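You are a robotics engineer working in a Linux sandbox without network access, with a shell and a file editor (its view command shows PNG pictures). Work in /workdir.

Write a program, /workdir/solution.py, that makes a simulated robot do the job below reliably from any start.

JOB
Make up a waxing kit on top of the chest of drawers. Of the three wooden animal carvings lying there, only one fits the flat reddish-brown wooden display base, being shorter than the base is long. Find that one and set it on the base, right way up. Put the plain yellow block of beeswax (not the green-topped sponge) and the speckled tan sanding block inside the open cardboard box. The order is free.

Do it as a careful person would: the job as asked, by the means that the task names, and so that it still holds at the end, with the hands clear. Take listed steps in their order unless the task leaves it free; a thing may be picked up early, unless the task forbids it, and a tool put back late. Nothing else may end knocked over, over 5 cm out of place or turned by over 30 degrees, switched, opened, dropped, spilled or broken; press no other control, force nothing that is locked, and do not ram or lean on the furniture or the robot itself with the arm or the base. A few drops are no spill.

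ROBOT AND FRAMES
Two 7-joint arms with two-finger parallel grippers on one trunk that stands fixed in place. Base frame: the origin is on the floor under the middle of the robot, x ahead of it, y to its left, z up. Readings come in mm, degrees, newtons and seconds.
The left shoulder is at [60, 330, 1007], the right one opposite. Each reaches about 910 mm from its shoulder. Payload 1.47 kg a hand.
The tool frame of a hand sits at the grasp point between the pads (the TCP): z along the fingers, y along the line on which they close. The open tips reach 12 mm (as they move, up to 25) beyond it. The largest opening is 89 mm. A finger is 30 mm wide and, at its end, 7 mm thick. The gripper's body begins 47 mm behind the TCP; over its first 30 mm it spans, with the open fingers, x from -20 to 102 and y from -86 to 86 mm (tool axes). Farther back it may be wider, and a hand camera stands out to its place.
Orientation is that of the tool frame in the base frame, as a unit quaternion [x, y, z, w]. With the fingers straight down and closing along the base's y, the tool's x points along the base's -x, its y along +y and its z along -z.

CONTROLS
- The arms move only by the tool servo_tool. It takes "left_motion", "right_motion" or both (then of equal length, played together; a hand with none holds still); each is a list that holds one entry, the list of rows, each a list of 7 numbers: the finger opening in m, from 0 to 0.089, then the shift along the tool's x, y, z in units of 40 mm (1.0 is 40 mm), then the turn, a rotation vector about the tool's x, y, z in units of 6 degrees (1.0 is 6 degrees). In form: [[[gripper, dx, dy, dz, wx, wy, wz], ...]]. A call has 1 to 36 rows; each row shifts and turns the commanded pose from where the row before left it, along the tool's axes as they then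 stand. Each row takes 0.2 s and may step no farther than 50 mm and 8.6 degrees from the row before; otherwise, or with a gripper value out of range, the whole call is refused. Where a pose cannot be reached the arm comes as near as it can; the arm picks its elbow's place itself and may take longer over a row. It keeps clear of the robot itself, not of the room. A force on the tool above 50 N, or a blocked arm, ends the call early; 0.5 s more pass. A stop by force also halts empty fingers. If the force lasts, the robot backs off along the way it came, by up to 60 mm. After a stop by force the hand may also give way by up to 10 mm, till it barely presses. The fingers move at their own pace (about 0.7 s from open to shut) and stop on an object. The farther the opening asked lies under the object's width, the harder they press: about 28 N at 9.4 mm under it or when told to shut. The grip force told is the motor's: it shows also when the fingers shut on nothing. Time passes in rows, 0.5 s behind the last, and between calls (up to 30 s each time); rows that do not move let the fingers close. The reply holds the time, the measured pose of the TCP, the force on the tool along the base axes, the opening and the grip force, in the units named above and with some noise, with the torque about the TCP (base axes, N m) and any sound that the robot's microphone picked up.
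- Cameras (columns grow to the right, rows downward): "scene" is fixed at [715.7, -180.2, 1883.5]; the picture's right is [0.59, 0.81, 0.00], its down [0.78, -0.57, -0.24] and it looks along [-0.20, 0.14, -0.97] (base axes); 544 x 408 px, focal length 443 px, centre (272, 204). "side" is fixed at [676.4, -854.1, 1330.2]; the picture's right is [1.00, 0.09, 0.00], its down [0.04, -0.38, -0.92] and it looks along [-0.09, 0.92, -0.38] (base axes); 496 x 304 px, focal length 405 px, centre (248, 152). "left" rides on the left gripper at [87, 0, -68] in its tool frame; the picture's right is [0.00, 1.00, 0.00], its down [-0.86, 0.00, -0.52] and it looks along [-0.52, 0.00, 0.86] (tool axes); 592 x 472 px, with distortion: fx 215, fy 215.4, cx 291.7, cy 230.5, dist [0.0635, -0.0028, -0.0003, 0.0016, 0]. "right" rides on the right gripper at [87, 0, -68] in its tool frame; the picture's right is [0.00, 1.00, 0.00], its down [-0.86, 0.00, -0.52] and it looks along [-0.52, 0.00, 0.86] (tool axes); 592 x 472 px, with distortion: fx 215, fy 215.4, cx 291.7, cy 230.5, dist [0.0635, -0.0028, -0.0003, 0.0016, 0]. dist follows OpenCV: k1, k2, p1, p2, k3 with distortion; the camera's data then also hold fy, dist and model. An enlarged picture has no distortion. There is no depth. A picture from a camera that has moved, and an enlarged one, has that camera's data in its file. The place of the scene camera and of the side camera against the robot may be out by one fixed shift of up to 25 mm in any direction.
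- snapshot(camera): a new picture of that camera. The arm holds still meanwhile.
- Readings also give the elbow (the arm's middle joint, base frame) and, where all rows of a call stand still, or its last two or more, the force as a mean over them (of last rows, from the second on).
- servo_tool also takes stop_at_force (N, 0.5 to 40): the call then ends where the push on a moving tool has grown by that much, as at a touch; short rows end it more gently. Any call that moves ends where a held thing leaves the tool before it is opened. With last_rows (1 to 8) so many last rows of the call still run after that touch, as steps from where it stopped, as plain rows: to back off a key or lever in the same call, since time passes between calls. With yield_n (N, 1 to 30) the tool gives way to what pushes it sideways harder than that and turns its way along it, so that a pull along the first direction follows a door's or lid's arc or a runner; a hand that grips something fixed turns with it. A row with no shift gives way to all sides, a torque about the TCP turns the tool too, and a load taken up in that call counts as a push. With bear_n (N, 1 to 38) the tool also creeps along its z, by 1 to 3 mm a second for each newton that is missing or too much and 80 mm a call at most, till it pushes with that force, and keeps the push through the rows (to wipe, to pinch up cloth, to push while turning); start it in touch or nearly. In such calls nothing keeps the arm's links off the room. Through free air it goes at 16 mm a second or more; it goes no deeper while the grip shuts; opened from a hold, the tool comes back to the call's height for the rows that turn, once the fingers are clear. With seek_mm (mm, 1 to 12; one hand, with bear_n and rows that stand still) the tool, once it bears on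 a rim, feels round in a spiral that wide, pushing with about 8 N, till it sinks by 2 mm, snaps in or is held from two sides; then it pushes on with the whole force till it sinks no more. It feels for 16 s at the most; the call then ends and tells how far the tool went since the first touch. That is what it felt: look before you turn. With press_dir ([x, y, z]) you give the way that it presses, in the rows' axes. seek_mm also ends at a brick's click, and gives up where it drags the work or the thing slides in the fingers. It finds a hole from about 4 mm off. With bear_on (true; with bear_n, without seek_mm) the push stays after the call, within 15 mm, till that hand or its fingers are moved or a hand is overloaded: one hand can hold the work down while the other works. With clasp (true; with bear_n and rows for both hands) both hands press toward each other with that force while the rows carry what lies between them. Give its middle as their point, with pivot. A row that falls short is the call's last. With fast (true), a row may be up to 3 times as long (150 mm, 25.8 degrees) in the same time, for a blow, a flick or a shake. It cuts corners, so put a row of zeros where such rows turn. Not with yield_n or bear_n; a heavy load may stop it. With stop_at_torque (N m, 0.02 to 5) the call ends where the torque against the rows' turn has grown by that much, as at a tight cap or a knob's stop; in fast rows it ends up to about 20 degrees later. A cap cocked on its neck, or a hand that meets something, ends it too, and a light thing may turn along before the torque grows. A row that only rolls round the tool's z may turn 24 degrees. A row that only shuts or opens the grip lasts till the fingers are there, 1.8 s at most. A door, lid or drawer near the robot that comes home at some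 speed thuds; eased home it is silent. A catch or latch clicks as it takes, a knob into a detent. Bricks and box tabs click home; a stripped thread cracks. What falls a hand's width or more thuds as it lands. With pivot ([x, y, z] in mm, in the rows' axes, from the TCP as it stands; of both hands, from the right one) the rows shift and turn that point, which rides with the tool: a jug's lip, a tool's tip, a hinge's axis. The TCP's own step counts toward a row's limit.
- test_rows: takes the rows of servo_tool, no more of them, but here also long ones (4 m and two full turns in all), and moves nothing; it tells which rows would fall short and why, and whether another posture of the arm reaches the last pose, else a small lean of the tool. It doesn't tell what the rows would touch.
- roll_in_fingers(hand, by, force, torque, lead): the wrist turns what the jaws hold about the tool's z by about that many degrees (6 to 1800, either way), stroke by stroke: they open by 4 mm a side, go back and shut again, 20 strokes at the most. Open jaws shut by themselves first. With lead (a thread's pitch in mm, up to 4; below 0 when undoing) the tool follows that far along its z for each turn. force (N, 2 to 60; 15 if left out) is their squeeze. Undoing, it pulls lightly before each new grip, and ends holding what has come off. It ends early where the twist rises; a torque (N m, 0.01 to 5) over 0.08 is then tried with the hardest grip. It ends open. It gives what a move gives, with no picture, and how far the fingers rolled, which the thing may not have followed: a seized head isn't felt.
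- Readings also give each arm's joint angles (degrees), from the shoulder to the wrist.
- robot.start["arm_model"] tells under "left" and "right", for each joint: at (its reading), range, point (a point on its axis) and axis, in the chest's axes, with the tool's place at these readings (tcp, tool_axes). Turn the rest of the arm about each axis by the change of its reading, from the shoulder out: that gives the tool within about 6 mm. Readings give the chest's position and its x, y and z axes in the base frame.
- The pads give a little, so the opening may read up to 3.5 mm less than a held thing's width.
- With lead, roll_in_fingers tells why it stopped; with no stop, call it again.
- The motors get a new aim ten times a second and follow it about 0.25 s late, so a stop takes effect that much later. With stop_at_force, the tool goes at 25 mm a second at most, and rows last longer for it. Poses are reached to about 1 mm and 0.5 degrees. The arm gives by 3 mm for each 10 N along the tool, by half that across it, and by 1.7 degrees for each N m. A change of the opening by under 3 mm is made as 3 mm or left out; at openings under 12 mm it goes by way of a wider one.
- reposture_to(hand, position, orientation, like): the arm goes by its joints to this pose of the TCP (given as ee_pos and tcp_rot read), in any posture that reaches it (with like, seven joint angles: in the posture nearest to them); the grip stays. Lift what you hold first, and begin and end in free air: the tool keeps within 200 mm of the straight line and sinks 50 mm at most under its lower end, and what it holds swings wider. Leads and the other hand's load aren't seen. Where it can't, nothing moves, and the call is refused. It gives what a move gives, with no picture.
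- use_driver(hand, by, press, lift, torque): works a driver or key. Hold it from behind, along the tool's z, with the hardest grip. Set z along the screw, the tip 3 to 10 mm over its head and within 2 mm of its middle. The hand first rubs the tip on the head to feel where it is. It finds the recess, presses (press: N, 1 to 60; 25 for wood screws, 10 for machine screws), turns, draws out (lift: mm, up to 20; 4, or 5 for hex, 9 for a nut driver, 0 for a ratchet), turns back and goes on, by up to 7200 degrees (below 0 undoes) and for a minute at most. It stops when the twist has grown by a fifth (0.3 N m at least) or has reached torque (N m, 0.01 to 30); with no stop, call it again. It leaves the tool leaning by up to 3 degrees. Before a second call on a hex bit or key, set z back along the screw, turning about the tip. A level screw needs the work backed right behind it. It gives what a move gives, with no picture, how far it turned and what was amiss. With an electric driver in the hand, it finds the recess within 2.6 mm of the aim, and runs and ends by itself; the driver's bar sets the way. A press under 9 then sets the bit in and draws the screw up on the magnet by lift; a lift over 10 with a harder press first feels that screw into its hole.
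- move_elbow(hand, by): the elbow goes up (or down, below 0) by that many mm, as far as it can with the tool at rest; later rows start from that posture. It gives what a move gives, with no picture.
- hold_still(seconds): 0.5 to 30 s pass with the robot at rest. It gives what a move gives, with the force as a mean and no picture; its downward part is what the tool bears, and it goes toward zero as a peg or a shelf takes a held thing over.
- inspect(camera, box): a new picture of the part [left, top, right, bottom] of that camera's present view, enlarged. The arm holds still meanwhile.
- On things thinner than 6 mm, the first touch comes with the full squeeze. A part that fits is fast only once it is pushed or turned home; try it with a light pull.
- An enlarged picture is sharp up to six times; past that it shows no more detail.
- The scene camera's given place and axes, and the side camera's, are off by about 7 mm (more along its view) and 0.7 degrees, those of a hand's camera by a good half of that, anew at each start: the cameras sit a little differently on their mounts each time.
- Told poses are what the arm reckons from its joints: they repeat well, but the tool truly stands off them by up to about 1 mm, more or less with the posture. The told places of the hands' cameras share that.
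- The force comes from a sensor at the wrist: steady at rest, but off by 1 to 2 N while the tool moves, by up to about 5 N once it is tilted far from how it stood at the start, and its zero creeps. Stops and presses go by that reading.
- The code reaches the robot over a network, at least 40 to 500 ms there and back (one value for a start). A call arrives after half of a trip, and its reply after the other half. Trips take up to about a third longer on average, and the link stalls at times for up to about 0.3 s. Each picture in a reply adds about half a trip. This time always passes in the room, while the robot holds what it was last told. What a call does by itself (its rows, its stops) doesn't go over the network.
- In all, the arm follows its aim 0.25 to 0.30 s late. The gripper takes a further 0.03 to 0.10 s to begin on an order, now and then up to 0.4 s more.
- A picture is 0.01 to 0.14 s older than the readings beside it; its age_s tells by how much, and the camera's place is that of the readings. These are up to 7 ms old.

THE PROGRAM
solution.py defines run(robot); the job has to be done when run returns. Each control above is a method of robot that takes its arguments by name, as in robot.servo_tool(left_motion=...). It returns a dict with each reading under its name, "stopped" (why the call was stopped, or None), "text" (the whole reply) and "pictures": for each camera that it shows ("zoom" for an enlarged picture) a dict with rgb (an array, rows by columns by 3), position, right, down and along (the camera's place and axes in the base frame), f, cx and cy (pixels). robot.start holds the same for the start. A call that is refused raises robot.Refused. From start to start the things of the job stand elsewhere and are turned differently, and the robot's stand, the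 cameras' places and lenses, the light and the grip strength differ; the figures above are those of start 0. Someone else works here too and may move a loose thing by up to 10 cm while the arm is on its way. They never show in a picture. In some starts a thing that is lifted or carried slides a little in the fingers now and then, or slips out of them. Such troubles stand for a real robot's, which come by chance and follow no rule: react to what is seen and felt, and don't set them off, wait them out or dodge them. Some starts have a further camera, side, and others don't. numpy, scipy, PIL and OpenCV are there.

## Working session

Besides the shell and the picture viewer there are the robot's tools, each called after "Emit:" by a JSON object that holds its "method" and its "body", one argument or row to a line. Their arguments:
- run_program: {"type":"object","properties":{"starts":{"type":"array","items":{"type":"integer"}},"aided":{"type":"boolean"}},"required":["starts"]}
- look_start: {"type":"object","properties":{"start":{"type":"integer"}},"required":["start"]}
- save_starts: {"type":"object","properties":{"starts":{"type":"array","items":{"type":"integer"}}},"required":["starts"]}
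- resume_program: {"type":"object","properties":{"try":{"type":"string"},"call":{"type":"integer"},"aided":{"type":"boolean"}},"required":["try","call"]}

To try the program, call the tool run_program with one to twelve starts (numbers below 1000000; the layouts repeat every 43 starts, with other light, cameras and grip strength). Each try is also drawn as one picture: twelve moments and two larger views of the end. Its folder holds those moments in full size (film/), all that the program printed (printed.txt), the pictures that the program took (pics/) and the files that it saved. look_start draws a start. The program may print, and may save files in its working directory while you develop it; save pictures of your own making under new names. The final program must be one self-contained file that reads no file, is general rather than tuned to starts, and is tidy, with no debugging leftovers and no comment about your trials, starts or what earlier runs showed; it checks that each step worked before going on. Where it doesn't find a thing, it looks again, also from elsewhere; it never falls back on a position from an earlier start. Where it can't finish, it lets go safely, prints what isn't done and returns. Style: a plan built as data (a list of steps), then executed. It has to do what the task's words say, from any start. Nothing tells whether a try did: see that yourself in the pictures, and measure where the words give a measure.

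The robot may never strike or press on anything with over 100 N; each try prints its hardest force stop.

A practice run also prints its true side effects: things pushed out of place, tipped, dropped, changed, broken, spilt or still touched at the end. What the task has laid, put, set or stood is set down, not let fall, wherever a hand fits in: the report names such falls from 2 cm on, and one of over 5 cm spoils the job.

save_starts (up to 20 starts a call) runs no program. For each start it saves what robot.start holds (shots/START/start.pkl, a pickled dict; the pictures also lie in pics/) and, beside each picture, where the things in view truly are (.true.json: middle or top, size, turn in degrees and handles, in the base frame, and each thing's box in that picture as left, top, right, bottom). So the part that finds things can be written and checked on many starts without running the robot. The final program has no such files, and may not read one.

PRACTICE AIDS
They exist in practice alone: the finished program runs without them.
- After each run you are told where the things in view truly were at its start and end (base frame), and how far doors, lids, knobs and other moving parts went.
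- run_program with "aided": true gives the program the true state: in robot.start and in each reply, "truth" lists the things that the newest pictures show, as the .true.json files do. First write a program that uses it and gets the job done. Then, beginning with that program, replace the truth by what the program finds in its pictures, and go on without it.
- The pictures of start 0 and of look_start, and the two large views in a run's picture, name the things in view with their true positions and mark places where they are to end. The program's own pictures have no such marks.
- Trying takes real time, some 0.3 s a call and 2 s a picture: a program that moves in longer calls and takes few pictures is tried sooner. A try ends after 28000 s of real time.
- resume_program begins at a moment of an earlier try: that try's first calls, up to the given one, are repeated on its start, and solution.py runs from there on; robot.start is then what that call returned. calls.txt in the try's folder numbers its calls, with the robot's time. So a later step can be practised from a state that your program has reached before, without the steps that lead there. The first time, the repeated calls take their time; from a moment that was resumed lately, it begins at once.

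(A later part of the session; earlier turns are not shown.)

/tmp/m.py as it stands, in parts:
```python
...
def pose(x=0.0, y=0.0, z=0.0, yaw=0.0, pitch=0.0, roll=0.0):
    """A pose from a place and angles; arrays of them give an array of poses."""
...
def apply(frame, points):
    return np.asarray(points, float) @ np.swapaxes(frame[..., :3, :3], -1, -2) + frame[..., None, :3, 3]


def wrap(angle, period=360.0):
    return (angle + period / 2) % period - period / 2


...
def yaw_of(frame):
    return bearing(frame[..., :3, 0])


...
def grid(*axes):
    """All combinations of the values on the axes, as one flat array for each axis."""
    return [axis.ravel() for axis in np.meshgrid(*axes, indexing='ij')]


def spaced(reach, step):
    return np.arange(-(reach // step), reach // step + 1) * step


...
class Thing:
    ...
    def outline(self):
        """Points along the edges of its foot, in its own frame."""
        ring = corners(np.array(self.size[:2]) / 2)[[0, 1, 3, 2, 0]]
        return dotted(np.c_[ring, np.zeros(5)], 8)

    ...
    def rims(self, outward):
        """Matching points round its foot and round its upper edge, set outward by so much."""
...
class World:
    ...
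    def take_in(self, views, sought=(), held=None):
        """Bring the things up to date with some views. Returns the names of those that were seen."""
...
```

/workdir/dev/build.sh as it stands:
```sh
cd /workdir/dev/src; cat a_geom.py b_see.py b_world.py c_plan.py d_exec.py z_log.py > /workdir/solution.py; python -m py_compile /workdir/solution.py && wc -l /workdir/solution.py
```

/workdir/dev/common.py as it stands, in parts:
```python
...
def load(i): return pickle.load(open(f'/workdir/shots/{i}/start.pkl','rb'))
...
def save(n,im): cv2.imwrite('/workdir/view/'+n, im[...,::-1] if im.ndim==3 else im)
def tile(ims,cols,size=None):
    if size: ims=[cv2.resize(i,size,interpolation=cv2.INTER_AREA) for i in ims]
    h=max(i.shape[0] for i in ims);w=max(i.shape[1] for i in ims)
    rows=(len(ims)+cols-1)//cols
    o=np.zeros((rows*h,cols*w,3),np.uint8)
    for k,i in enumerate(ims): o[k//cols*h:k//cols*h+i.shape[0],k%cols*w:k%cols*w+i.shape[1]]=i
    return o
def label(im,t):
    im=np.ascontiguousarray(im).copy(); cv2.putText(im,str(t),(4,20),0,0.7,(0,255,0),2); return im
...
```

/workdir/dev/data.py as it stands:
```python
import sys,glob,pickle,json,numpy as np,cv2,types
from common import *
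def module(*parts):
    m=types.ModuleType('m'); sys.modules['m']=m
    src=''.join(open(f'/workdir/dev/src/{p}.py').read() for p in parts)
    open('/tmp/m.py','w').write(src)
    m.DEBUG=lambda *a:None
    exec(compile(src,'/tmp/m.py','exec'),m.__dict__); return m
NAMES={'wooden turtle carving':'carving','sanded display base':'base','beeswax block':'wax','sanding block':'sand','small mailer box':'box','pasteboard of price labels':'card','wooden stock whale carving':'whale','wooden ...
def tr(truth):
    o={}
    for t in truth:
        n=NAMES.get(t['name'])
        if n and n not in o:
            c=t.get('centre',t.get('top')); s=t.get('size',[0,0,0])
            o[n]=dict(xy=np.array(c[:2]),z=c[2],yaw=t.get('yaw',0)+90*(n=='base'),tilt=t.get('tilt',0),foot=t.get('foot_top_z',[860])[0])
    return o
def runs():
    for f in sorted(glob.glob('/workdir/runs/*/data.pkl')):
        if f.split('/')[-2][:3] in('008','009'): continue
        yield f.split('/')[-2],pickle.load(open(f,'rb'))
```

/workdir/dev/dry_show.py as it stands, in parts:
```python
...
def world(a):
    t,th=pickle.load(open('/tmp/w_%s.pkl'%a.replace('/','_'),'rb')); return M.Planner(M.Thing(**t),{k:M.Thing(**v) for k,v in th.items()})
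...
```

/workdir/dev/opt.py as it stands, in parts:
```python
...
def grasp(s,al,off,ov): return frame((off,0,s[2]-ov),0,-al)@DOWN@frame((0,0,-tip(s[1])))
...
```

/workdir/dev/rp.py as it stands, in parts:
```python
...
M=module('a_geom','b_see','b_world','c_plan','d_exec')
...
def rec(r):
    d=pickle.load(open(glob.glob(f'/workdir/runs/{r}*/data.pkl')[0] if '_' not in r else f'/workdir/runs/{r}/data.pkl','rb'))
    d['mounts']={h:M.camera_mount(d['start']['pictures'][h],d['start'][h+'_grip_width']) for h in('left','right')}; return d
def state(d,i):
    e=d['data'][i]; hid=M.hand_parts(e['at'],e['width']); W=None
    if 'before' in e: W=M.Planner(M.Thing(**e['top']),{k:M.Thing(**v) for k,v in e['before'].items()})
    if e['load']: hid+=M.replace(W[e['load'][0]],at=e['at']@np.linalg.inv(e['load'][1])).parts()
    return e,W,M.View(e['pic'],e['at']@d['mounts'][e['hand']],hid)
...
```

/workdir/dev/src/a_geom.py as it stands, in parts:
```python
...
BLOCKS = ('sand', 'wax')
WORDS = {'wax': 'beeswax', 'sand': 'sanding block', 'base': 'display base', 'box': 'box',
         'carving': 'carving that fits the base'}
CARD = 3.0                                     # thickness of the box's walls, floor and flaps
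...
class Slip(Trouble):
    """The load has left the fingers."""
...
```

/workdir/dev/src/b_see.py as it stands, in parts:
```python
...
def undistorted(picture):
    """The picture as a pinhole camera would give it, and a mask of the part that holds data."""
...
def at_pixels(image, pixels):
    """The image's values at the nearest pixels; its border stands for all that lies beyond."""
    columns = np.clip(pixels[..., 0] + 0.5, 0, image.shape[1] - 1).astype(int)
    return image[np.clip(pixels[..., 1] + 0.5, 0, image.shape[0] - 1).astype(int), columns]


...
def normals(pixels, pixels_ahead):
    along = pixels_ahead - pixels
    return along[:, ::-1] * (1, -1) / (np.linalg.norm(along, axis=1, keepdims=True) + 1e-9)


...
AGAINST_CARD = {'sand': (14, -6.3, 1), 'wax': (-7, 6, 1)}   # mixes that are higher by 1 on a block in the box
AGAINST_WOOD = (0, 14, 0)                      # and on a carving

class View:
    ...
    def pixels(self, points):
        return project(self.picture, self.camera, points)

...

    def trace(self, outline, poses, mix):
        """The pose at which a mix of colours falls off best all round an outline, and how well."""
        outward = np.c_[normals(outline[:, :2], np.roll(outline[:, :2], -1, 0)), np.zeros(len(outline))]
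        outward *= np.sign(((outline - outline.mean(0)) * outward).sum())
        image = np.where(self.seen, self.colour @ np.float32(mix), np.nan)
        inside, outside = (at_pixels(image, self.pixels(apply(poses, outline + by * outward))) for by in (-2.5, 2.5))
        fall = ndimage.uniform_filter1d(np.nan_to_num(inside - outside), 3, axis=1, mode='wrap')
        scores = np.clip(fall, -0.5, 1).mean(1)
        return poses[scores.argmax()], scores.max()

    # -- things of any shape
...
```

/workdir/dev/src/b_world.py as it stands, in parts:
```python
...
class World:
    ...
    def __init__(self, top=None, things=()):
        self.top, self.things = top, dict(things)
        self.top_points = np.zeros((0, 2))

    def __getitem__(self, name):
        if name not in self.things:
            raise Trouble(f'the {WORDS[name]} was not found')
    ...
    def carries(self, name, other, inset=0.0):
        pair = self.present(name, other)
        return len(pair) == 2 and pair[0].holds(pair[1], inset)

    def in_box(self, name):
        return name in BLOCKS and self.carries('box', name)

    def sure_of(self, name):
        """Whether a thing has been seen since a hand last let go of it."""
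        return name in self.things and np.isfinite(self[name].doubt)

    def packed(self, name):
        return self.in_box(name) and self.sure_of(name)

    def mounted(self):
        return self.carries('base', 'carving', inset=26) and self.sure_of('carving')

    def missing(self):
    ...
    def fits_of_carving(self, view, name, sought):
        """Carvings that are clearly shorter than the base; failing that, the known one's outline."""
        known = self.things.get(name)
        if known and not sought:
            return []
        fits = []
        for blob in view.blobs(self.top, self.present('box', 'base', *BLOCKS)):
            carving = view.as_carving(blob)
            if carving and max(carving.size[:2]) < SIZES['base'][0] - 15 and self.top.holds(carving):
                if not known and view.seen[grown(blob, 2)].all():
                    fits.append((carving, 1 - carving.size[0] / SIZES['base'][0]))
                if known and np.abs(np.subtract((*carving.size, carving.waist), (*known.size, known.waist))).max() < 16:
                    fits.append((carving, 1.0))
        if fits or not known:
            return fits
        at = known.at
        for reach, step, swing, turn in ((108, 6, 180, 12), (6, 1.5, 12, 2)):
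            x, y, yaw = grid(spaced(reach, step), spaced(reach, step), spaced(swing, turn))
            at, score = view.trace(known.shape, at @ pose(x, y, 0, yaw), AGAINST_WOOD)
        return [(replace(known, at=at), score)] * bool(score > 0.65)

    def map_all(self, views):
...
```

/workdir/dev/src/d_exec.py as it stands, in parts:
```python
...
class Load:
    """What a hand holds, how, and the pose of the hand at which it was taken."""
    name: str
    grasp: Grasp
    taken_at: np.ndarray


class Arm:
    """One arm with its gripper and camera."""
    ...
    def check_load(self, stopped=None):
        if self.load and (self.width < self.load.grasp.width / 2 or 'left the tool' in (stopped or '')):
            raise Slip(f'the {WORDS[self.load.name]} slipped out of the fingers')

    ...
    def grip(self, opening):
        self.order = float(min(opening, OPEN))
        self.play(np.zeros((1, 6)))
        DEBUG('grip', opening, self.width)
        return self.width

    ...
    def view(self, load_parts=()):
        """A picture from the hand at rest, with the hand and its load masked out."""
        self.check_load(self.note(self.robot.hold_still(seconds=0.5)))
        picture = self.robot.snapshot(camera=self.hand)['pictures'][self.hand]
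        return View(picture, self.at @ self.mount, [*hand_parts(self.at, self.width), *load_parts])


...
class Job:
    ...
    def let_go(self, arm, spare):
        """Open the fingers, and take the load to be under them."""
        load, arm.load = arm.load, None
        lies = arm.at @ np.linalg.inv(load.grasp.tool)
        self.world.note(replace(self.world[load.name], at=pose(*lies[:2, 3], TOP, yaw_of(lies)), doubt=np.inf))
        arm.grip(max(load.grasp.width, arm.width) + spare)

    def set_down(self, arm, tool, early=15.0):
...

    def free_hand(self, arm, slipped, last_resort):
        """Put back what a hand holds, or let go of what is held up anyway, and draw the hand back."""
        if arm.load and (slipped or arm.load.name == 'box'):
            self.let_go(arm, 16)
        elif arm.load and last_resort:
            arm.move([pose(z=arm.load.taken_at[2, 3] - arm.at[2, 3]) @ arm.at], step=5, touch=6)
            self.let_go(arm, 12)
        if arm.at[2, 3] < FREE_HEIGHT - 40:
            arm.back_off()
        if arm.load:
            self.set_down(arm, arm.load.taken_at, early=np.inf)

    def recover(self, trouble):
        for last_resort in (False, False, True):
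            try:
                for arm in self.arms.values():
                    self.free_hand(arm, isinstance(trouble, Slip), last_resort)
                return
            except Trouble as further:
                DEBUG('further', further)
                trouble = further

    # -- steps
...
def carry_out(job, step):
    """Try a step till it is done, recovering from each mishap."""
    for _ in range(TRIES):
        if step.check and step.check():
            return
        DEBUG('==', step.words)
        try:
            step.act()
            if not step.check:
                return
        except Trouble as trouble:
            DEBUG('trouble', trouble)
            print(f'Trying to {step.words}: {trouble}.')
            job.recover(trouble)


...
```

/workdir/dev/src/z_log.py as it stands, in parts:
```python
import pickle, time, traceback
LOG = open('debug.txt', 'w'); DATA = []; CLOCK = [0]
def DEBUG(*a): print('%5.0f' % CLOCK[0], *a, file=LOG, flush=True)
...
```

View /workdir/runs/014_start15/film.png

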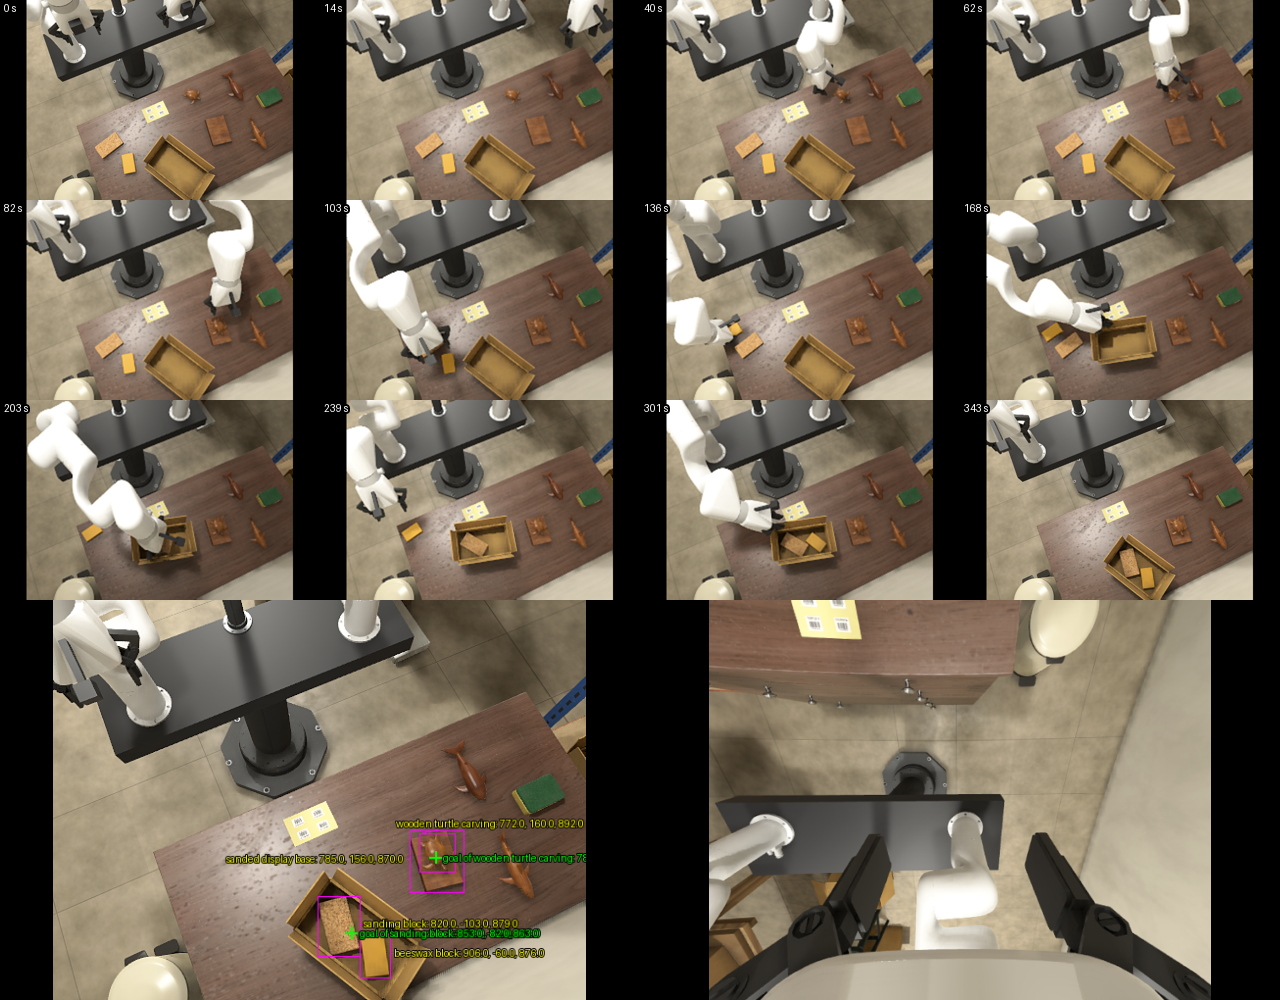

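```bash
cd /workdir/runs; for f in 01[1-4]_start*/debug.txt; do grep -B7 -H "slipped" $f | grep -v -E "observe|view" | cut -c1-170 | sed 's/debug.txt//' ; done | cut -c1-150
```

```text
011_start47/-swing left [ 540.  106. 1085.] [0.7 0.1] None
011_start47/-move left [574. 142. 940.] [0.9 0.2] 60.2 None
011_start47/-move left [575. 134. 928.] [0.5 0.2] 60.2 None
011_start47/-move left [578. 108. 891.] [0.7 0.4] 60.2 None
011_start47/-grip 0 43.2
011_start47/-move left [573. 143. 940.] [1.  0.2] 43.2 None
011_start47/-move left [630. 147. 960.] [131.6  99.2] 0.0 stopped in row 9 (left hand): the held thing left the tool; the commanded pose is now the me
011_start47/:trouble the carving that fits the base slipped out of the fingers
013_start4/-   40 move left [573. 140. 940.] [0.9 0.3] 61.9 None
013_start4/-   43 move left [575. 132. 928.] [0.8 0.1] 61.9 None
013_start4/-   46 move left [579. 105. 891.] [1.  0.1] 61.9 None
013_start4/-   48 grip 0 44.5
013_start4/-   50 move left [573. 140. 939.] [1.3 0.2] 0.0 stopped in row 5 (left hand): the held thing left the tool; the commanded pose is now the m
013_start4/:   50 trouble the carving that fits the base slipped out of the fingers
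--
013_start4/-   70 move left [570. 155. 941.] [1.1 0.3] 61.9 None
013_start4/-   73 move left [571. 146. 927.] [0.6 0.3] 61.9 None
013_start4/-   76 move left [574. 121. 890.] [0.9 0.1] 61.9 None
013_start4/-   78 grip 0 44.5
013_start4/-   80 move left [570. 155. 940.] [1.1 0.2] 12.2 stopped in row 6 (left hand): the held thing left the tool; the commanded pose is now the 
013_start4/:   80 trouble the carving that fits the base slipped out of the fingers
013_start8/-   43 move left [625.  95. 931.] [0.5 0.2] 60.7 None
013_start8/-   46 move left [634. 112. 892.] [1.3 0.2] 60.7 None
013_start8/-   48 grip 0 45.9
013_start8/-   50 move left [622.  89. 946.] [0.5 0. ] 45.9 None
013_start8/-   52 move left [657. 115. 965.] [108.   50.5] 0.0 stopped in row 5 (left hand): the held thing left the tool; the commanded pose is now t
013_start8/:   52 trouble the carving that fits the base slipped out of the fingers
--
013_start8/-  157 move right [ 695. -106.  934.] [0.7 0.4] 68.1 None
013_start8/-  160 move right [ 707. -102.  889.] [1.1 0.2] 68.1 None
013_start8/-  162 grip 0 50.0
013_start8/-  163 move right [ 691. -105.  947.] [1.1 0.5] 50.0 None
013_start8/-  165 move right [ 661. -162.  948.] [140.6  47.1] 0.0 stopped in row 5 (right hand): the held thing left the tool; the commanded pose is 
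013_start8/:  165 trouble the beeswax slipped out of the fingers
014_start13/-  258 move right [563.  38. 936.] [0.8 0.2] 68.0 None
014_start13/-  261 move right [576.  46. 893.] [0.9 0.3] 68.0 None
014_start13/-  263 grip 0 50.0
014_start13/-  265 move right [559.  35. 949.] [0.1 0. ] 50.0 None
014_start13/-  266 move right [ 566.   29. 1061.] [330.4  20.2] 0.0 stopped in row 5 (right hand): the held thing left the tool; the commanded pose is
014_start13/:  266 trouble the beeswax slipped out of the fingers
014_start15/-   69 move left [611. 213. 890.] [0.5 0.1] 62.8 None
014_start15/-   71 grip 0 45.2
014_start15/-   72 move left [587. 203. 945.] [1.4 0.2] 45.2 None
014_start15/-   75 move left [745. 166. 966.] [1.7 0.4] 45.2 None
014_start15/-   78 move left [743. 164. 964.] [0.4 0.2] 22.0 stopped in row 3 (left hand): the held thing left the tool; the commanded pose is now the
014_start15/:   78 trouble the carving that fits the base slipped out of the fingers
```

```bash
cd /workdir/runs; for s in 11 12 13 14 15 16; do echo "--- $s"; grep -E "BIG|trouble|further|lowered|refused|loading" 014_start$s/debug.txt | cut -c1-160; done; grep -B12 -A12 "closed to 0" 014_start14/debug.txt | cut -c1-160
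```

```text
--- 11
  108 lowered [ 0.7  1.  -0.6]
  133 loading [729. -80.] 66 5 ('sand', array([ 787., -374.]))
  157 lowered [ 1.7 -0.6  0.8]
  166 loading [729. -80.] 66 5 None
  225 lowered [ 0.3 -0.1  2.2]
  248 trouble the beeswax is not where it was
  293 lowered [0.3 0.7 0.6]
--- 12
   37 trouble the carving that fits the base is not to be seen where it was
   78 lowered [ 1.8 -0.2 -0.6]
  103 loading [703. -21.] -35 15 None
  172 lowered [0.1 0.2 4.2]
  221 lowered [-1.  -0.5  0.3]
  231   view 24 ['wax 0.6 7.9 BIG', 'box 0.7 -0.1', 'box 0.7 -0.1'] 1.1s {'wax': (753, -51, 20), 'box': (703, -19, -35)}
--- 13
   37 trouble the carving that fits the base is not where it was
   75 lowered [ 0.2 -0.3  0.7]
  100 loading [ 759. -180.] 149 9 ('sand', array([ 619., -358.]))
  126 lowered [ 1.3 -0.7  0.5]
  135 loading [ 759. -180.] 149 9 ('wax', array([571.,  43.]))
  159 lowered [-0.5 -0.5  6.1]
  168 loading [ 759. -180.] 149 9 None
  228 lowered [ 0.6 -0.3  3.7]
  266 trouble the beeswax slipped out of the fingers
  318 lowered [-0.  -0.5  1.6]
  371   view 36 ['wax 3.1 7.7 BIG', 'box 1.2 -0.3', 'sand 0.8 0.7', 'box 1.2 -0.3'] 0.8s {'box': (816, -83, 157), 'sand': (781, -68, 17), 'wax': (874, -101, 32)
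--- 14
   46 trouble the fingers closed to 0 mm on the carving that fits the base
   92 lowered [-1.8 -2.   6.5]
  146 lowered [ 0.2 -0.3  3.7]
  201 lowered [ 0.1 -0.2  0.1]
--- 15
   42 trouble the carving that fits the base is not where it was
   78 trouble the carving that fits the base slipped out of the fingers
  108 loading [734. -95.] 74 11 ('wax', array([ 559., -358.]))
  136 lowered [ 1.  -1.3  6.8]
  147 loading [734. -95.] 74 11 None
  219 lowered [0.9 0.8 2.7]
  275 lowered [0.1 0.3 1.5]
--- 16
   59 lowered [0.8 0.6 0.4]
   87 loading [ 763. -179.] 134 8 ('sand', array([ 565., -249.]))
  115 lowered [-0.1  0.5 -0.6]
  126 loading [ 763. -179.] 134 8 None
  187 lowered [0.5 0.6 0.6]
  240 lowered [ 0.3 -0.1  0.1]
  250   view 22 ['wax 1.6 7.8 BIG', 'box 0.9 -0.2', 'box 0.9 -0.2'] 1.0s {'wax': (802, -218, 9), 'box': (761, -179, 134)}
   26   view 3 ['base 0.4 -0.2'] 0.2s {'base': (475, 681, 54)}
   26 observe ('base', 'base') {'base', 'box'}
   29 swing left [ 325.  384. 1085.] [0.6 0.2] None
   31   view 4 ['carving 2.4 0.0'] 0.1s {'carving': (369, 394, 135)}
   31 observe ('carving', 'carving') {'carving', 'base', 'box', 'labels'}
   36 move left [361. 403. 945.] [1.3 0.3] 60.9 None
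   37   view 5 ['carving 2.2 0.0'] 0.0s {'carving': (369, 394, 135)}
   37 observe ('carving',) {'carving', 'labels'}
   39 move left [367. 397. 931.] [0.6 0.2] 60.9 None
   42 move left [380. 384. 891.] [0.2 0. ] 60.9 None
   44 grip 0 0.0
   46 grip 61.14419174194336 61.2
   46 trouble the fingers closed to 0 mm on the carving that fits the base
   47 move left [361. 402. 945.] [0.7 0.2] 61.2 None
   47 == set the carving that fits on the display base
   49 move left [ 362.  402. 1086.] [0.6 0.2] 61.2 None
   50 grip 88.8 88.7
   53 swing left [ 440.  652. 1085.] [0.4 0.3] None
   54   view 6 ['base 0.4 -0.3'] 0.1s {'base': (475, 681, 54)}
   54 observe ('base', 'base') {'base', 'box'}
   57 swing left [ 325.  385. 1085.] [0.3 0.3] None
   58   view 7 ['carving 1.6 -2.0'] 0.1s {'carving': (385, 478, 138)}
   58 observe ('carving', 'carving') {'carving', 'base', 'box', 'labels'}
   60 swing left [ 344.  460. 1085.] [0.4 0.3] None
   62   view 8 ['carving 2.3 -0.5'] 0.1s {'carving': (384, 478, 140)}
```

```bash
cd /workdir/dev; cat rp.py; python rp.py 013_start4:13 013_start10:10 013_start10:31 014_start15:11 013_start2:7 013_start7:7
```

```text
from data import *
import functools
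M=module('a_geom','b_see','b_world','c_plan','d_exec')
@functools.lru_cache(4)
def rec(r):
    d=pickle.load(open(glob.glob(f'/workdir/runs/{r}*/data.pkl')[0] if '_' not in r else f'/workdir/runs/{r}/data.pkl','rb'))
    d['mounts']={h:M.camera_mount(d['start']['pictures'][h],d['start'][h+'_grip_width']) for h in('left','right')}; return d
def state(d,i):
    e=d['data'][i]; hid=M.hand_parts(e['at'],e['width']); W=None
    if 'before' in e: W=M.Planner(M.Thing(**e['top']),{k:M.Thing(**v) for k,v in e['before'].items()})
    if e['load']: hid+=M.replace(W[e['load'][0]],at=e['at']@np.linalg.inv(e['load'][1])).parts()
    return e,W,M.View(e['pic'],e['at']@d['mounts'][e['hand']],hid)
def pic(e,v,W,txt=''):
    im=M.undistorted(e['pic'])[0].astype(np.uint8); im[~v.seen]=im[~v.seen]//2+np.uint8([0,0,60])
    for t in (W.others() if W else ()):
        P=M.apply(t.at,t.shape) if t.name=='carving' else t.edge_points()[0]
        for u in v.pixels(P[(P-v.camera[:3,3])@v.camera[:3,2]>5]): cv2.circle(im,(int(u[0]+.5),int(u[1]+.5)),0,(0,255,0),-1)
    return label(im,txt)
if __name__=='__main__':
    ims=[]
    for a in sys.argv[1:]:
        r,i=a.split(':'); e,W,v=state(rec(r),int(i))
        for n in e.get('sought',()):
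            if n in M.LOOKS and n in W.things:
                free=v.free_of([] if n=='box' else W.present('box')); f,s=v.refine(W[n],free)
                face=v.smooth[v.cover([M.apply(f.at,f.rims(-4)[1])])&free]
                print(a,n,'shows %.2f score %.2f colour %.1f'%(v.shows(W[n],free),s,v.colour_fits(f,free)),np.median(face,0).round(2),M.apart(f.at,W[n].at))
        if W: print(a,e['sought'],W.take_in([v],e['sought'],e['load'] and e['load'][0]))
        ims.append(pic(e,v,W,a))
    save('g.png',tile(ims,min(3,len(ims))))
013_start4:13 base shows 1.00 score 0.99 colour 1.0 [ 0.13  0.2  -0.  ] (np.float64(1.743582311496809), np.float64(0.09754147634763151))
013_start4:13 ('carving', 'carving', 'base') {'carving', 'base'}
013_start10:10 base shows 1.00 score 0.99 colour 1.0 [ 0.15  0.23 -0.13] (np.float64(2.23659312665411), np.float64(0.6625881757985613))
013_start10:10 ('carving', 'carving', 'base') {'box', 'labels', 'carving', 'base'}
013_start10:31 base shows 1.00 score 1.00 colour 1.0 [ 0.15  0.23 -0.13] (np.float64(0.6546862010233102), np.float64(0.2283941884320801))
013_start10:31 base shows 1.00 score 1.00 colour 1.0 [ 0.15  0.23 -0.13] (np.float64(0.6546862010233102), np.float64(0.2283941884320801))
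013_start10:31 ('base', 'base', 'carving') {'base', 'labels', 'carving', 'wax', 'box'}
014_start15:11 ('carving', 'carving') {'box', 'carving', 'base'}
013_start2:7 base shows 1.00 score 0.99 colour 1.0 [ 0.12  0.18 -0.02] (np.float64(0.7786194442420393), np.float64(0.34584508337340764))
013_start2:7 ('carving', 'carving', 'base') {'labels', 'sand', 'carving', 'base'}
013_start7:7 base shows 1.00 score 0.99 colour 1.0 [0.13 0.19 0.05] (np.float64(2.6807737001735363), np.float64(0.06707401690454963))
013_start7:7 ('carving', 'carving', 'base') {'box', 'labels', 'carving', 'base'}
```

```bash
cd /workdir/dev; cat > t_carv.py <<'EOF'
from rp import *
ims=[]
for a in sys.argv[1:]:
    r,i=a.split(':'); e,W,v=state(rec(r),int(i))
    W.take_in([v],e['sought'],None)
    t=W['carving']; c=v.pixels(t.at[None,:3,3])[0].astype(int)
    rgb=M.undistorted(e['pic'])[0].astype(np.uint8)
    row=[]
    for im in (rgb, np.dstack([np.clip((v.colour[...,1])*500,0,255)]*3).astype(np.uint8), np.dstack([np.clip((v.colour[...,0])*500,0,255)]*3).astype(np.uint8)):
        crop=cv2.resize(im[c[1]-50:c[1]+50,c[0]-50:c[0]+50],None,fx=3,fy=3,interpolation=cv2.INTER_CUBIC)
        if im is rgb:
            for u in v.pixels(M.apply(t.at,t.shape)): cv2.circle(crop,(int((u[0]-c[0]+50.5)*3),int((u[1]-c[1]+50.5)*3)),1,(0,255,0),-1)
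        row.append(crop)
    ims.append(label(np.vstack(row),a))
save('g.png',tile(ims,len(ims)))
EOF
python t_carv.py 013_start4:13 013_start10:10 014_start15:11 013_start2:7 013_start7:7
```

```text
(no output)
```

View /workdir/view/g.png

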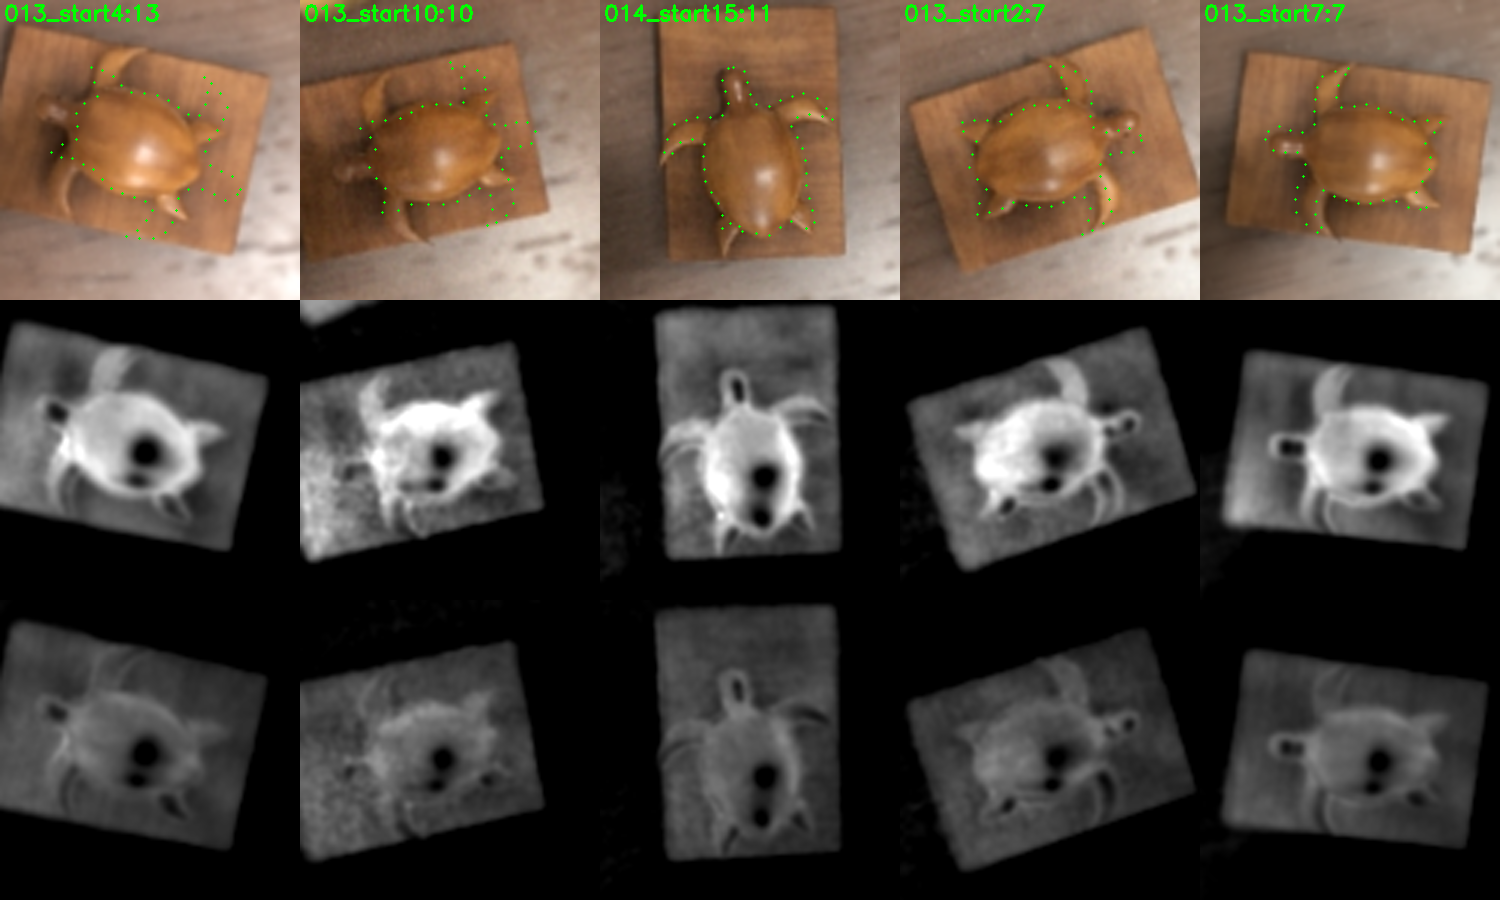

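```bash
cd /workdir/dev; cat > t_carv2.py <<'EOF'
from rp import *
import os
from scipy import ndimage
cases=[]
for f in sorted(glob.glob('/workdir/runs/01[2-9]_start*/data.pkl')):
    r=f.split('/')[-2]; d=rec(r)
    for i,e in enumerate(d['data']):
        if 'carving' in e.get('sought',()) and 'carving' in e['before']:
            T=[t for t in e['truth'] or () if t['name']=='wooden turtle carving']
            if T and T[0]['centre'][2]>885:
                e,W,v=state(d,i); cases.append((r,i,W,v,T[0]))
print(len(cases))
def err(at,T): return np.linalg.norm(at[:2,3]-T['centre'][:2]), M.wrap(M.yaw_of(at)-T['yaw'])
def trace(v,image,outline,poses,ins,out):
    outward=np.c_[M.normals(np.roll(outline[:,:2],1,0),np.roll(outline[:,:2],-1,0)),np.zeros(len(outline))]
    outward*=np.sign(((outline-outline.mean(0))*outward).sum())
    a,b=(M.at_pixels(image,v.pixels(M.apply(poses,outline+by*outward))) for by in (ins,out))
    fall=ndimage.uniform_filter1d(np.nan_to_num(a-b),3,axis=1,mode='wrap'); s=np.clip(fall,-.5,1).mean(1)
    return poses[s.argmax()],s.max()
def fit(W,v,ins,out,close,gain):
    k=W['carving']; at=k.at.copy(); at[2,3]=880
    image=(v.colour[...,1]*gain).astype(np.float32)
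    if close: image=ndimage.grey_closing(image,close)
    x,y,yaw=M.grid(M.spaced(108,6),M.spaced(108,6),M.spaced(180,12))
    at,s=trace(v,image,k.shape,at@M.pose(x,y,0,yaw),ins,out)
    res=[]
    for end in (M.pose(),M.pose(2*(k.grip_at+10),0,0,180)):
        x,y,yaw=M.grid(M.spaced(9,1.5),M.spaced(9,1.5),M.spaced(18,2))
        res.append(trace(v,image,k.shape,at@end@M.pose(x,y,0,yaw),ins,out))
    res.sort(key=lambda r:-r[1]); return res[0][0],res[0][1],res[1][1]
for par in [(-2.5,2.5,0,14),(-3,1,0,14),(-3,1,4,14),(-3,2,4,14),(-3,2,4,10),(-2,2,5,14)]:
    R=np.array([(*err(a,T),s,s2) for r,i,W,v,T in cases for a,s,s2 in [fit(W,v,*par)]])
    print(par,'pos',np.percentile(R[:,0],[50,90,100]).round(1),'yaw',np.percentile(abs(R[:,1]),[50,90,100]).round(1),'score',np.percentile(R[:,2],[0,50]).round(2),'lead',np.percentile(R[:,2]-R[:,3],[0,10,50]).round(2))
EOF
OMP_NUM_THREADS=1 python t_carv2.py
```

```text
29
(-2.5, 2.5, 0, 14) pos [ 4.3  6.3 12.1] yaw [  1.7   8.3 177.3] score [0.74 0.87] lead [0.03 0.08 0.12]
(-3, 1, 0, 14) pos [ 3.8  7.2 38.6] yaw [  5.6  15.5 171.4] score [0.66 0.81] lead [0.05 0.09 0.15]
(-3, 1, 4, 14) pos [3.3 6.8 7.9] yaw [ 3.7  7.1 37.3] score [0.64 0.8 ] lead [0.06 0.08 0.17]
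(-3, 2, 4, 14) pos [ 3.3  6.3 12.1] yaw [  1.8   6.1 177.3] score [0.81 0.87] lead [0.   0.08 0.16]
(-3, 2, 4, 10) pos [3.4 6.  7. ] yaw [1.6 3.8 5.4] score [0.74 0.8 ] lead [0.02 0.09 0.18]
(-2, 2, 5, 14) pos [ 3.2  6.3 26.5] yaw [  1.7   5.2 179.3] score [0.7  0.87] lead [0.02 0.09 0.2 ]
```

```bash
cd /workdir/dev; python - <<'EOF'
s=open('t_carv2.py').read()
s=s[:s.index('for par in')]
s+='''
neg=[]
for f in sorted(glob.glob('/workdir/runs/01[2-9]_start*/data.pkl')):
    r=f.split('/')[-2]; d=rec(r)
    for i,e in enumerate(d['data']):
        if e.get('sought',())[:1]==('base',) and 'carving' in e['before'] and not e['load']:
            e,W,v=state(d,i)
            if np.linalg.norm(W['carving'].xy-W['base'].xy)>170:
                W.things['carving']=M.replace(W['carving'],at=W['base'].at.copy()); neg.append((r,i,W,v))
print(len(neg))
for par in [(-2.5,2.5,0,14),(-3,2,4,10),(-3,2,4,8),(-3,2,3,10),(-3,2,5,8),(-3,2.5,4,8),(-3,2,0,8),(-2.5,2.5,4,8)]:
    R=np.array([(*err(a,T),s,s2) for r,i,W,v,T in cases for a,s,s2 in [fit(W,v,*par)]])
    N=[fit(W,v,*par)[1] for r,i,W,v in neg]
    print(par,'pos',np.percentile(R[:,0],[50,90,100]).round(1),'yaw',np.percentile(abs(R[:,1]),[50,90,100]).round(1),'score',np.percentile(R[:,2],[0,50]).round(2),'lead',np.percentile(R[:,2]-R[:,3],[0,10,50]).round(2),'neg',np.percentile(N,[50,100]).round(2))
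'''
open('t_carv3.py','w').write(s)
EOF
OMP_NUM_THREADS=1 python t_carv3.py
```

```text
29
16
(-2.5, 2.5, 0, 14) pos [ 4.3  6.3 12.1] yaw [  1.7   8.3 177.3] score [0.74 0.87] lead [0.03 0.08 0.12] neg [0.49 0.71]
(-3, 2, 4, 10) pos [3.4 6.  7. ] yaw [1.6 3.8 5.4] score [0.74 0.8 ] lead [0.02 0.09 0.18] neg [0.42 0.61]
(-3, 2, 4, 8) pos [3.2 6.  7. ] yaw [1.6 3.9 5.4] score [0.67 0.75] lead [0.02 0.09 0.19] neg [0.4  0.52]
(-3, 2, 3, 10) pos [3.4 6.1 7. ] yaw [2.5 5.8 6.6] score [0.72 0.8 ] lead [0.03 0.09 0.17] neg [0.42 0.62]
(-3, 2, 5, 8) pos [2.9 5.7 6.3] yaw [1.6 3.9 5.4] score [0.67 0.76] lead [0.  0.1 0.2] neg [0.4  0.52]
(-3, 2.5, 4, 8) pos [ 3.4  6.2 10.4] yaw [  0.9   3.7 176.7] score [0.7  0.79] lead [0.01 0.09 0.19] neg [0.41 0.55]
(-3, 2, 0, 8) pos [3.4 6.1 6.5] yaw [2.5 6.  6.6] score [0.65 0.74] lead [0.02 0.09 0.16] neg [0.4  0.56]
(-2.5, 2.5, 4, 8) pos [ 3.4  6.1 11.9] yaw [  0.6   2.8 178.7] score [0.68 0.78] lead [0.02 0.1  0.19] neg [0.4  0.55]
```

```bash
cd /workdir/dev; cat > t_inbox.py <<'EOF'
from rp import *
ims=[]
for a in sys.argv[1:]:
    r,i=a.split(':'); e,W,v=state(rec(r),int(i))
    W.take_in([v],e['sought'],None)
    t=W['wax']; c=v.pixels(t.at[None,:3,3])[0].astype(int)
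    rgb=M.undistorted(e['pic'])[0].astype(np.uint8)
    row=[]
    for im in (rgb, np.dstack([np.clip((v.colour@np.float32(M.AGAINST_CARD['wax']))*40,0,255)]*3).astype(np.uint8)):
        crop=cv2.resize(im[c[1]-50:c[1]+50,c[0]-50:c[0]+50],None,fx=3,fy=3,interpolation=cv2.INTER_CUBIC)
        if im is rgb:
            for u in v.pixels(M.apply(t.at,t.rims(0)[1])): cv2.circle(crop,(int((u[0]-c[0]+50.5)*3),int((u[1]-c[1]+50.5)*3)),1,(0,0,255),-1)
        row.append(crop)
    ims.append(label(np.vstack(row),a))
save('g.png',tile(ims,len(ims)))
EOF
python t_inbox.py 014_start12:24 014_start13:36 014_start16:22 013_start7:20 013_start2:24
```

```text
(no output)
```

View /workdir/view/g.png

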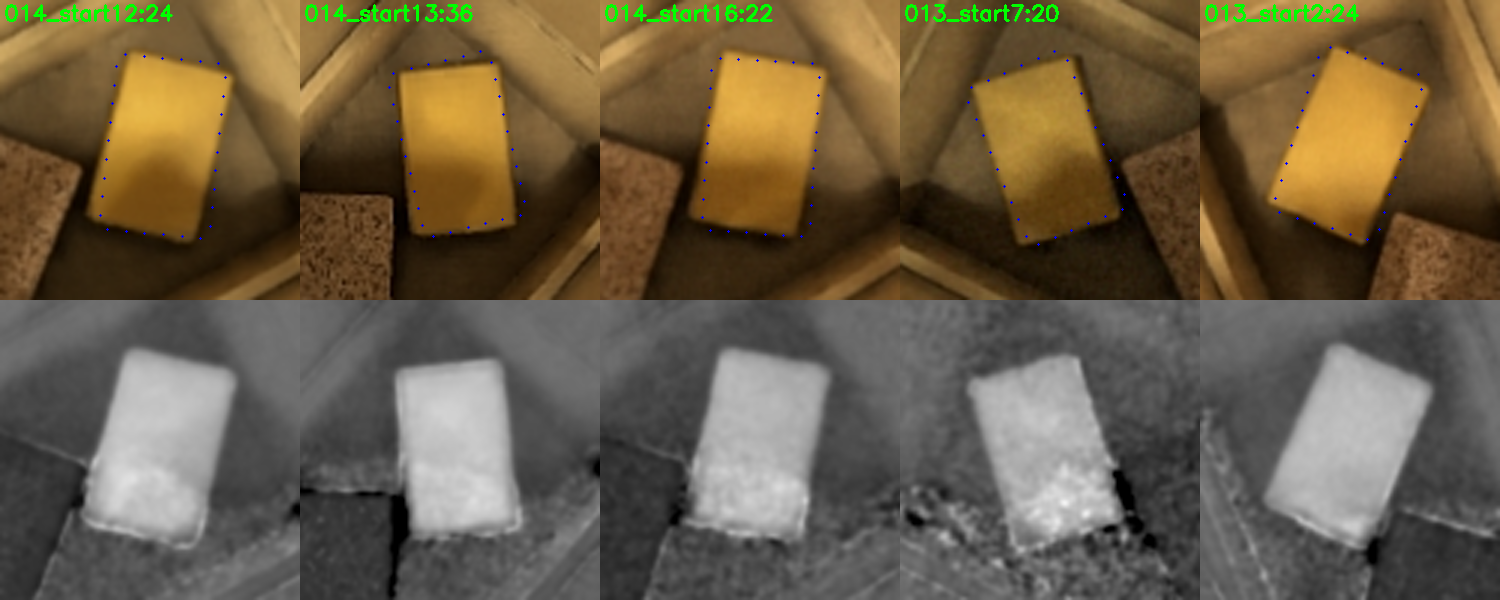

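```bash
cd /workdir/dev/src; python - <<'EOF'
import re
def sub(f,a,b):
    s=open(f).read(); assert s.count(a)==1,(f,a,s.count(a)); open(f,'w').write(s.replace(a,b))
sub('b_see.py','''    def trace(self, outline, poses, mix):
        """The pose at which a mix of colours falls off best all round an outline, and how well."""
        outward = np.c_[normals(outline[:, :2], np.roll(outline[:, :2], -1, 0)), np.zeros(len(outline))]
        outward *= np.sign(((outline - outline.mean(0)) * outward).sum())
        image = np.where(self.seen, self.colour @ np.float32(mix), np.nan)
        inside, outside = (at_pixels(image, self.pixels(apply(poses, outline + by * outward))) for by in (-2.5, 2.5))
        fall = ndimage.uniform_filter1d(np.nan_to_num(inside - outside), 3, axis=1, mode='wrap')
        scores = np.clip(fall, -0.5, 1).mean(1)
        return poses[scores.argmax()], scores.max()
''','''    def trace(self, outline, poses, mix, glints=1):
        """The pose at which a mix of colours falls off best all round an outline, and how well.

        Glints up to that many pixels wide are filled in beforehand.
        """
        outward = np.c_[normals(*(np.roll(outline[:, :2], by, 0) for by in (1, -1))), np.zeros(len(outline))]
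        outward *= np.sign(((outline - outline.mean(0)) * outward).sum())
        image = np.where(self.seen, ndimage.grey_closing(self.colour @ np.float32(mix), glints), np.nan)
        inside, outside = (at_pixels(image, self.pixels(apply(poses, outline + by * outward))) for by in (-3, 2))
        fall = ndimage.uniform_filter1d(np.nan_to_num(inside - outside), 3, axis=1, mode='wrap')
        scores = np.clip(fall, -0.5, 1).mean(1)
        best = np.argmax(scores + 0.1 * np.clip(fall, 1, 3).mean(1))
        return poses[best], scores[best]
''')
sub('b_see.py','AGAINST_WOOD = (0, 14, 0)                      #','AGAINST_WOOD = (0, 9, 0)                       #')
sub('b_world.py','''        at = known.at
        for reach, step, swing, turn in ((108, 6, 180, 12), (6, 1.5, 12, 2)):
            x, y, yaw = grid(spaced(reach, step), spaced(reach, step), spaced(swing, turn))
            at, score = view.trace(known.shape, at @ pose(x, y, 0, yaw), AGAINST_WOOD)
        return [(replace(known, at=at), score)] * bool(score > 0.65)
''','''        at = known.at
        for reach, step, turns in ((108, 6, spaced(180, 12)), (18, 1.5, np.r_[spaced(18, 2), 180 + spaced(18, 2)])):
            x, y, yaw = grid(spaced(reach, step), spaced(reach, step), turns)
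            at, score = view.trace(known.shape, at @ pose(x, y, 0, yaw), AGAINST_WOOD, glints=4)
        return [(replace(known, at=at), score)] * bool(score > 0.62)
''')
sub('b_world.py','''        self.top_points = np.zeros((0, 2))

''','''        self.top_points = np.zeros((0, 2))
        self.fallen = set()                    # what has slipped from a hand and not been set down since

''')
sub('b_world.py','''    def packed(self, name):
        return self.in_box(name) and self.sure_of(name)

    def mounted(self):
        return self.carries('base', 'carving', inset=26) and self.sure_of('carving')
''','''    def packed(self, name):
        return self.in_box(name) and self.sure_of(name) and name not in self.fallen

    def mounted(self):
        return self.carries('base', 'carving', inset=26) and self.sure_of('carving') and 'carving' not in self.fallen
''')
sub('d_exec.py','''    taken_at: np.ndarray

''','''    taken_at: np.ndarray
    lost: bool = False

''')
sub('d_exec.py','''            raise Slip(f'the''','''            self.load.lost = True
            raise Slip(f'the''')
sub('d_exec.py','''        arm.grip(max(load.grasp.width, arm.width) + spare)
''','''        self.world.fallen = self.world.fallen | {load.name} if load.lost else self.world.fallen - {load.name}
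        arm.grip(max(load.grasp.width, arm.width) + spare)
''')
sub('d_exec.py','def free_hand(self, arm, slipped, last_resort):','def free_hand(self, arm, last_resort):')
sub('d_exec.py',"if arm.load and (slipped or arm.load.name == 'box'):","if arm.load and (arm.load.lost or arm.load.name == 'box'):")
sub('d_exec.py','''    def recover(self, trouble):
        for last_resort in (False, False, True):
            try:
                for arm in self.arms.values():
                    self.free_hand(arm, isinstance(trouble, Slip), last_resort)
                return
            except Trouble as further:
                DEBUG('further', further)
                trouble = further
''','''    def recover(self):
        for last_resort in (False, False, True):
            try:
                for arm in self.arms.values():
                    self.free_hand(arm, last_resort)
                return
            except Trouble as trouble:
                DEBUG('further', trouble)
                print(f'Trying to free the hands: {trouble}.')
''')
sub('d_exec.py','job.recover(trouble)','job.recover()')
sub('a_geom.py',"""WORDS = {'wax': 'beeswax', 'sand': 'sanding block', 'base': 'display base', 'box': 'box',
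         'carving': 'carving that fits the base'}""","""WORDS = {'wax': 'beeswax', 'sand': 'sanding block', 'base': 'display base', 'box': 'box', 'carving': 'short carving'}""")
EOF
cd ..; cat > t_trace.py <<'EOF'
from rp import *
import time
N={'wooden turtle carving':'carving','beeswax block':'wax','sanding block':'sand'}
R={}
for f in sorted(glob.glob('/workdir/runs/01[2-9]_start*/data.pkl')+glob.glob('/workdir/runs/0[2-9]?_start*/data.pkl')):
    r=f.split('/')[-2]; d=rec(r)
    for i,e in enumerate(d['data']):
        if 'before' not in e: continue
        for T in e['truth'] or ():
            n=N.get(T['name'])
            if n in e['sought'] and n in e['before'] and not e['load'] and T['centre'][2]>{'carving':885,'wax':874.5,'sand':877}[n]:
                e,W,v=state(d,i); t0=time.time(); seen=W.take_in([v],e['sought'],None)
                er=(np.linalg.norm(W[n].xy-T['centre'][:2]),abs(M.wrap(M.yaw_of(W[n].at)-T['yaw'],360 if n=='carving' else 180)),time.time()-t0)
                R.setdefault(n,[]).append(er)
                if n not in seen or er[0]>7 or er[1]>5: print(r,i,n,n in seen,np.round(er,1))
for n in R: print(n,len(R[n]),np.percentile(R[n],[50,90,100],axis=0).T.round(1).tolist())
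EOF
OMP_NUM_THREADS=1 python t_trace.py
```

```text
014_start12 24 wax True [0.6 7.9 1. ]
014_start16 27 wax True [3.  7.8 1. ]
carving 29 [[3.2, 5.3, 6.3], [1.6, 3.6, 4.6], [0.7, 0.8, 0.9]]
wax 29 [[2.5, 4.3, 4.7], [2.3, 3.3, 7.9], [1.0, 1.0, 1.1]]
sand 26 [[1.5, 2.2, 2.4], [0.5, 1.3, 4.4], [1.0, 1.0, 1.0]]
```

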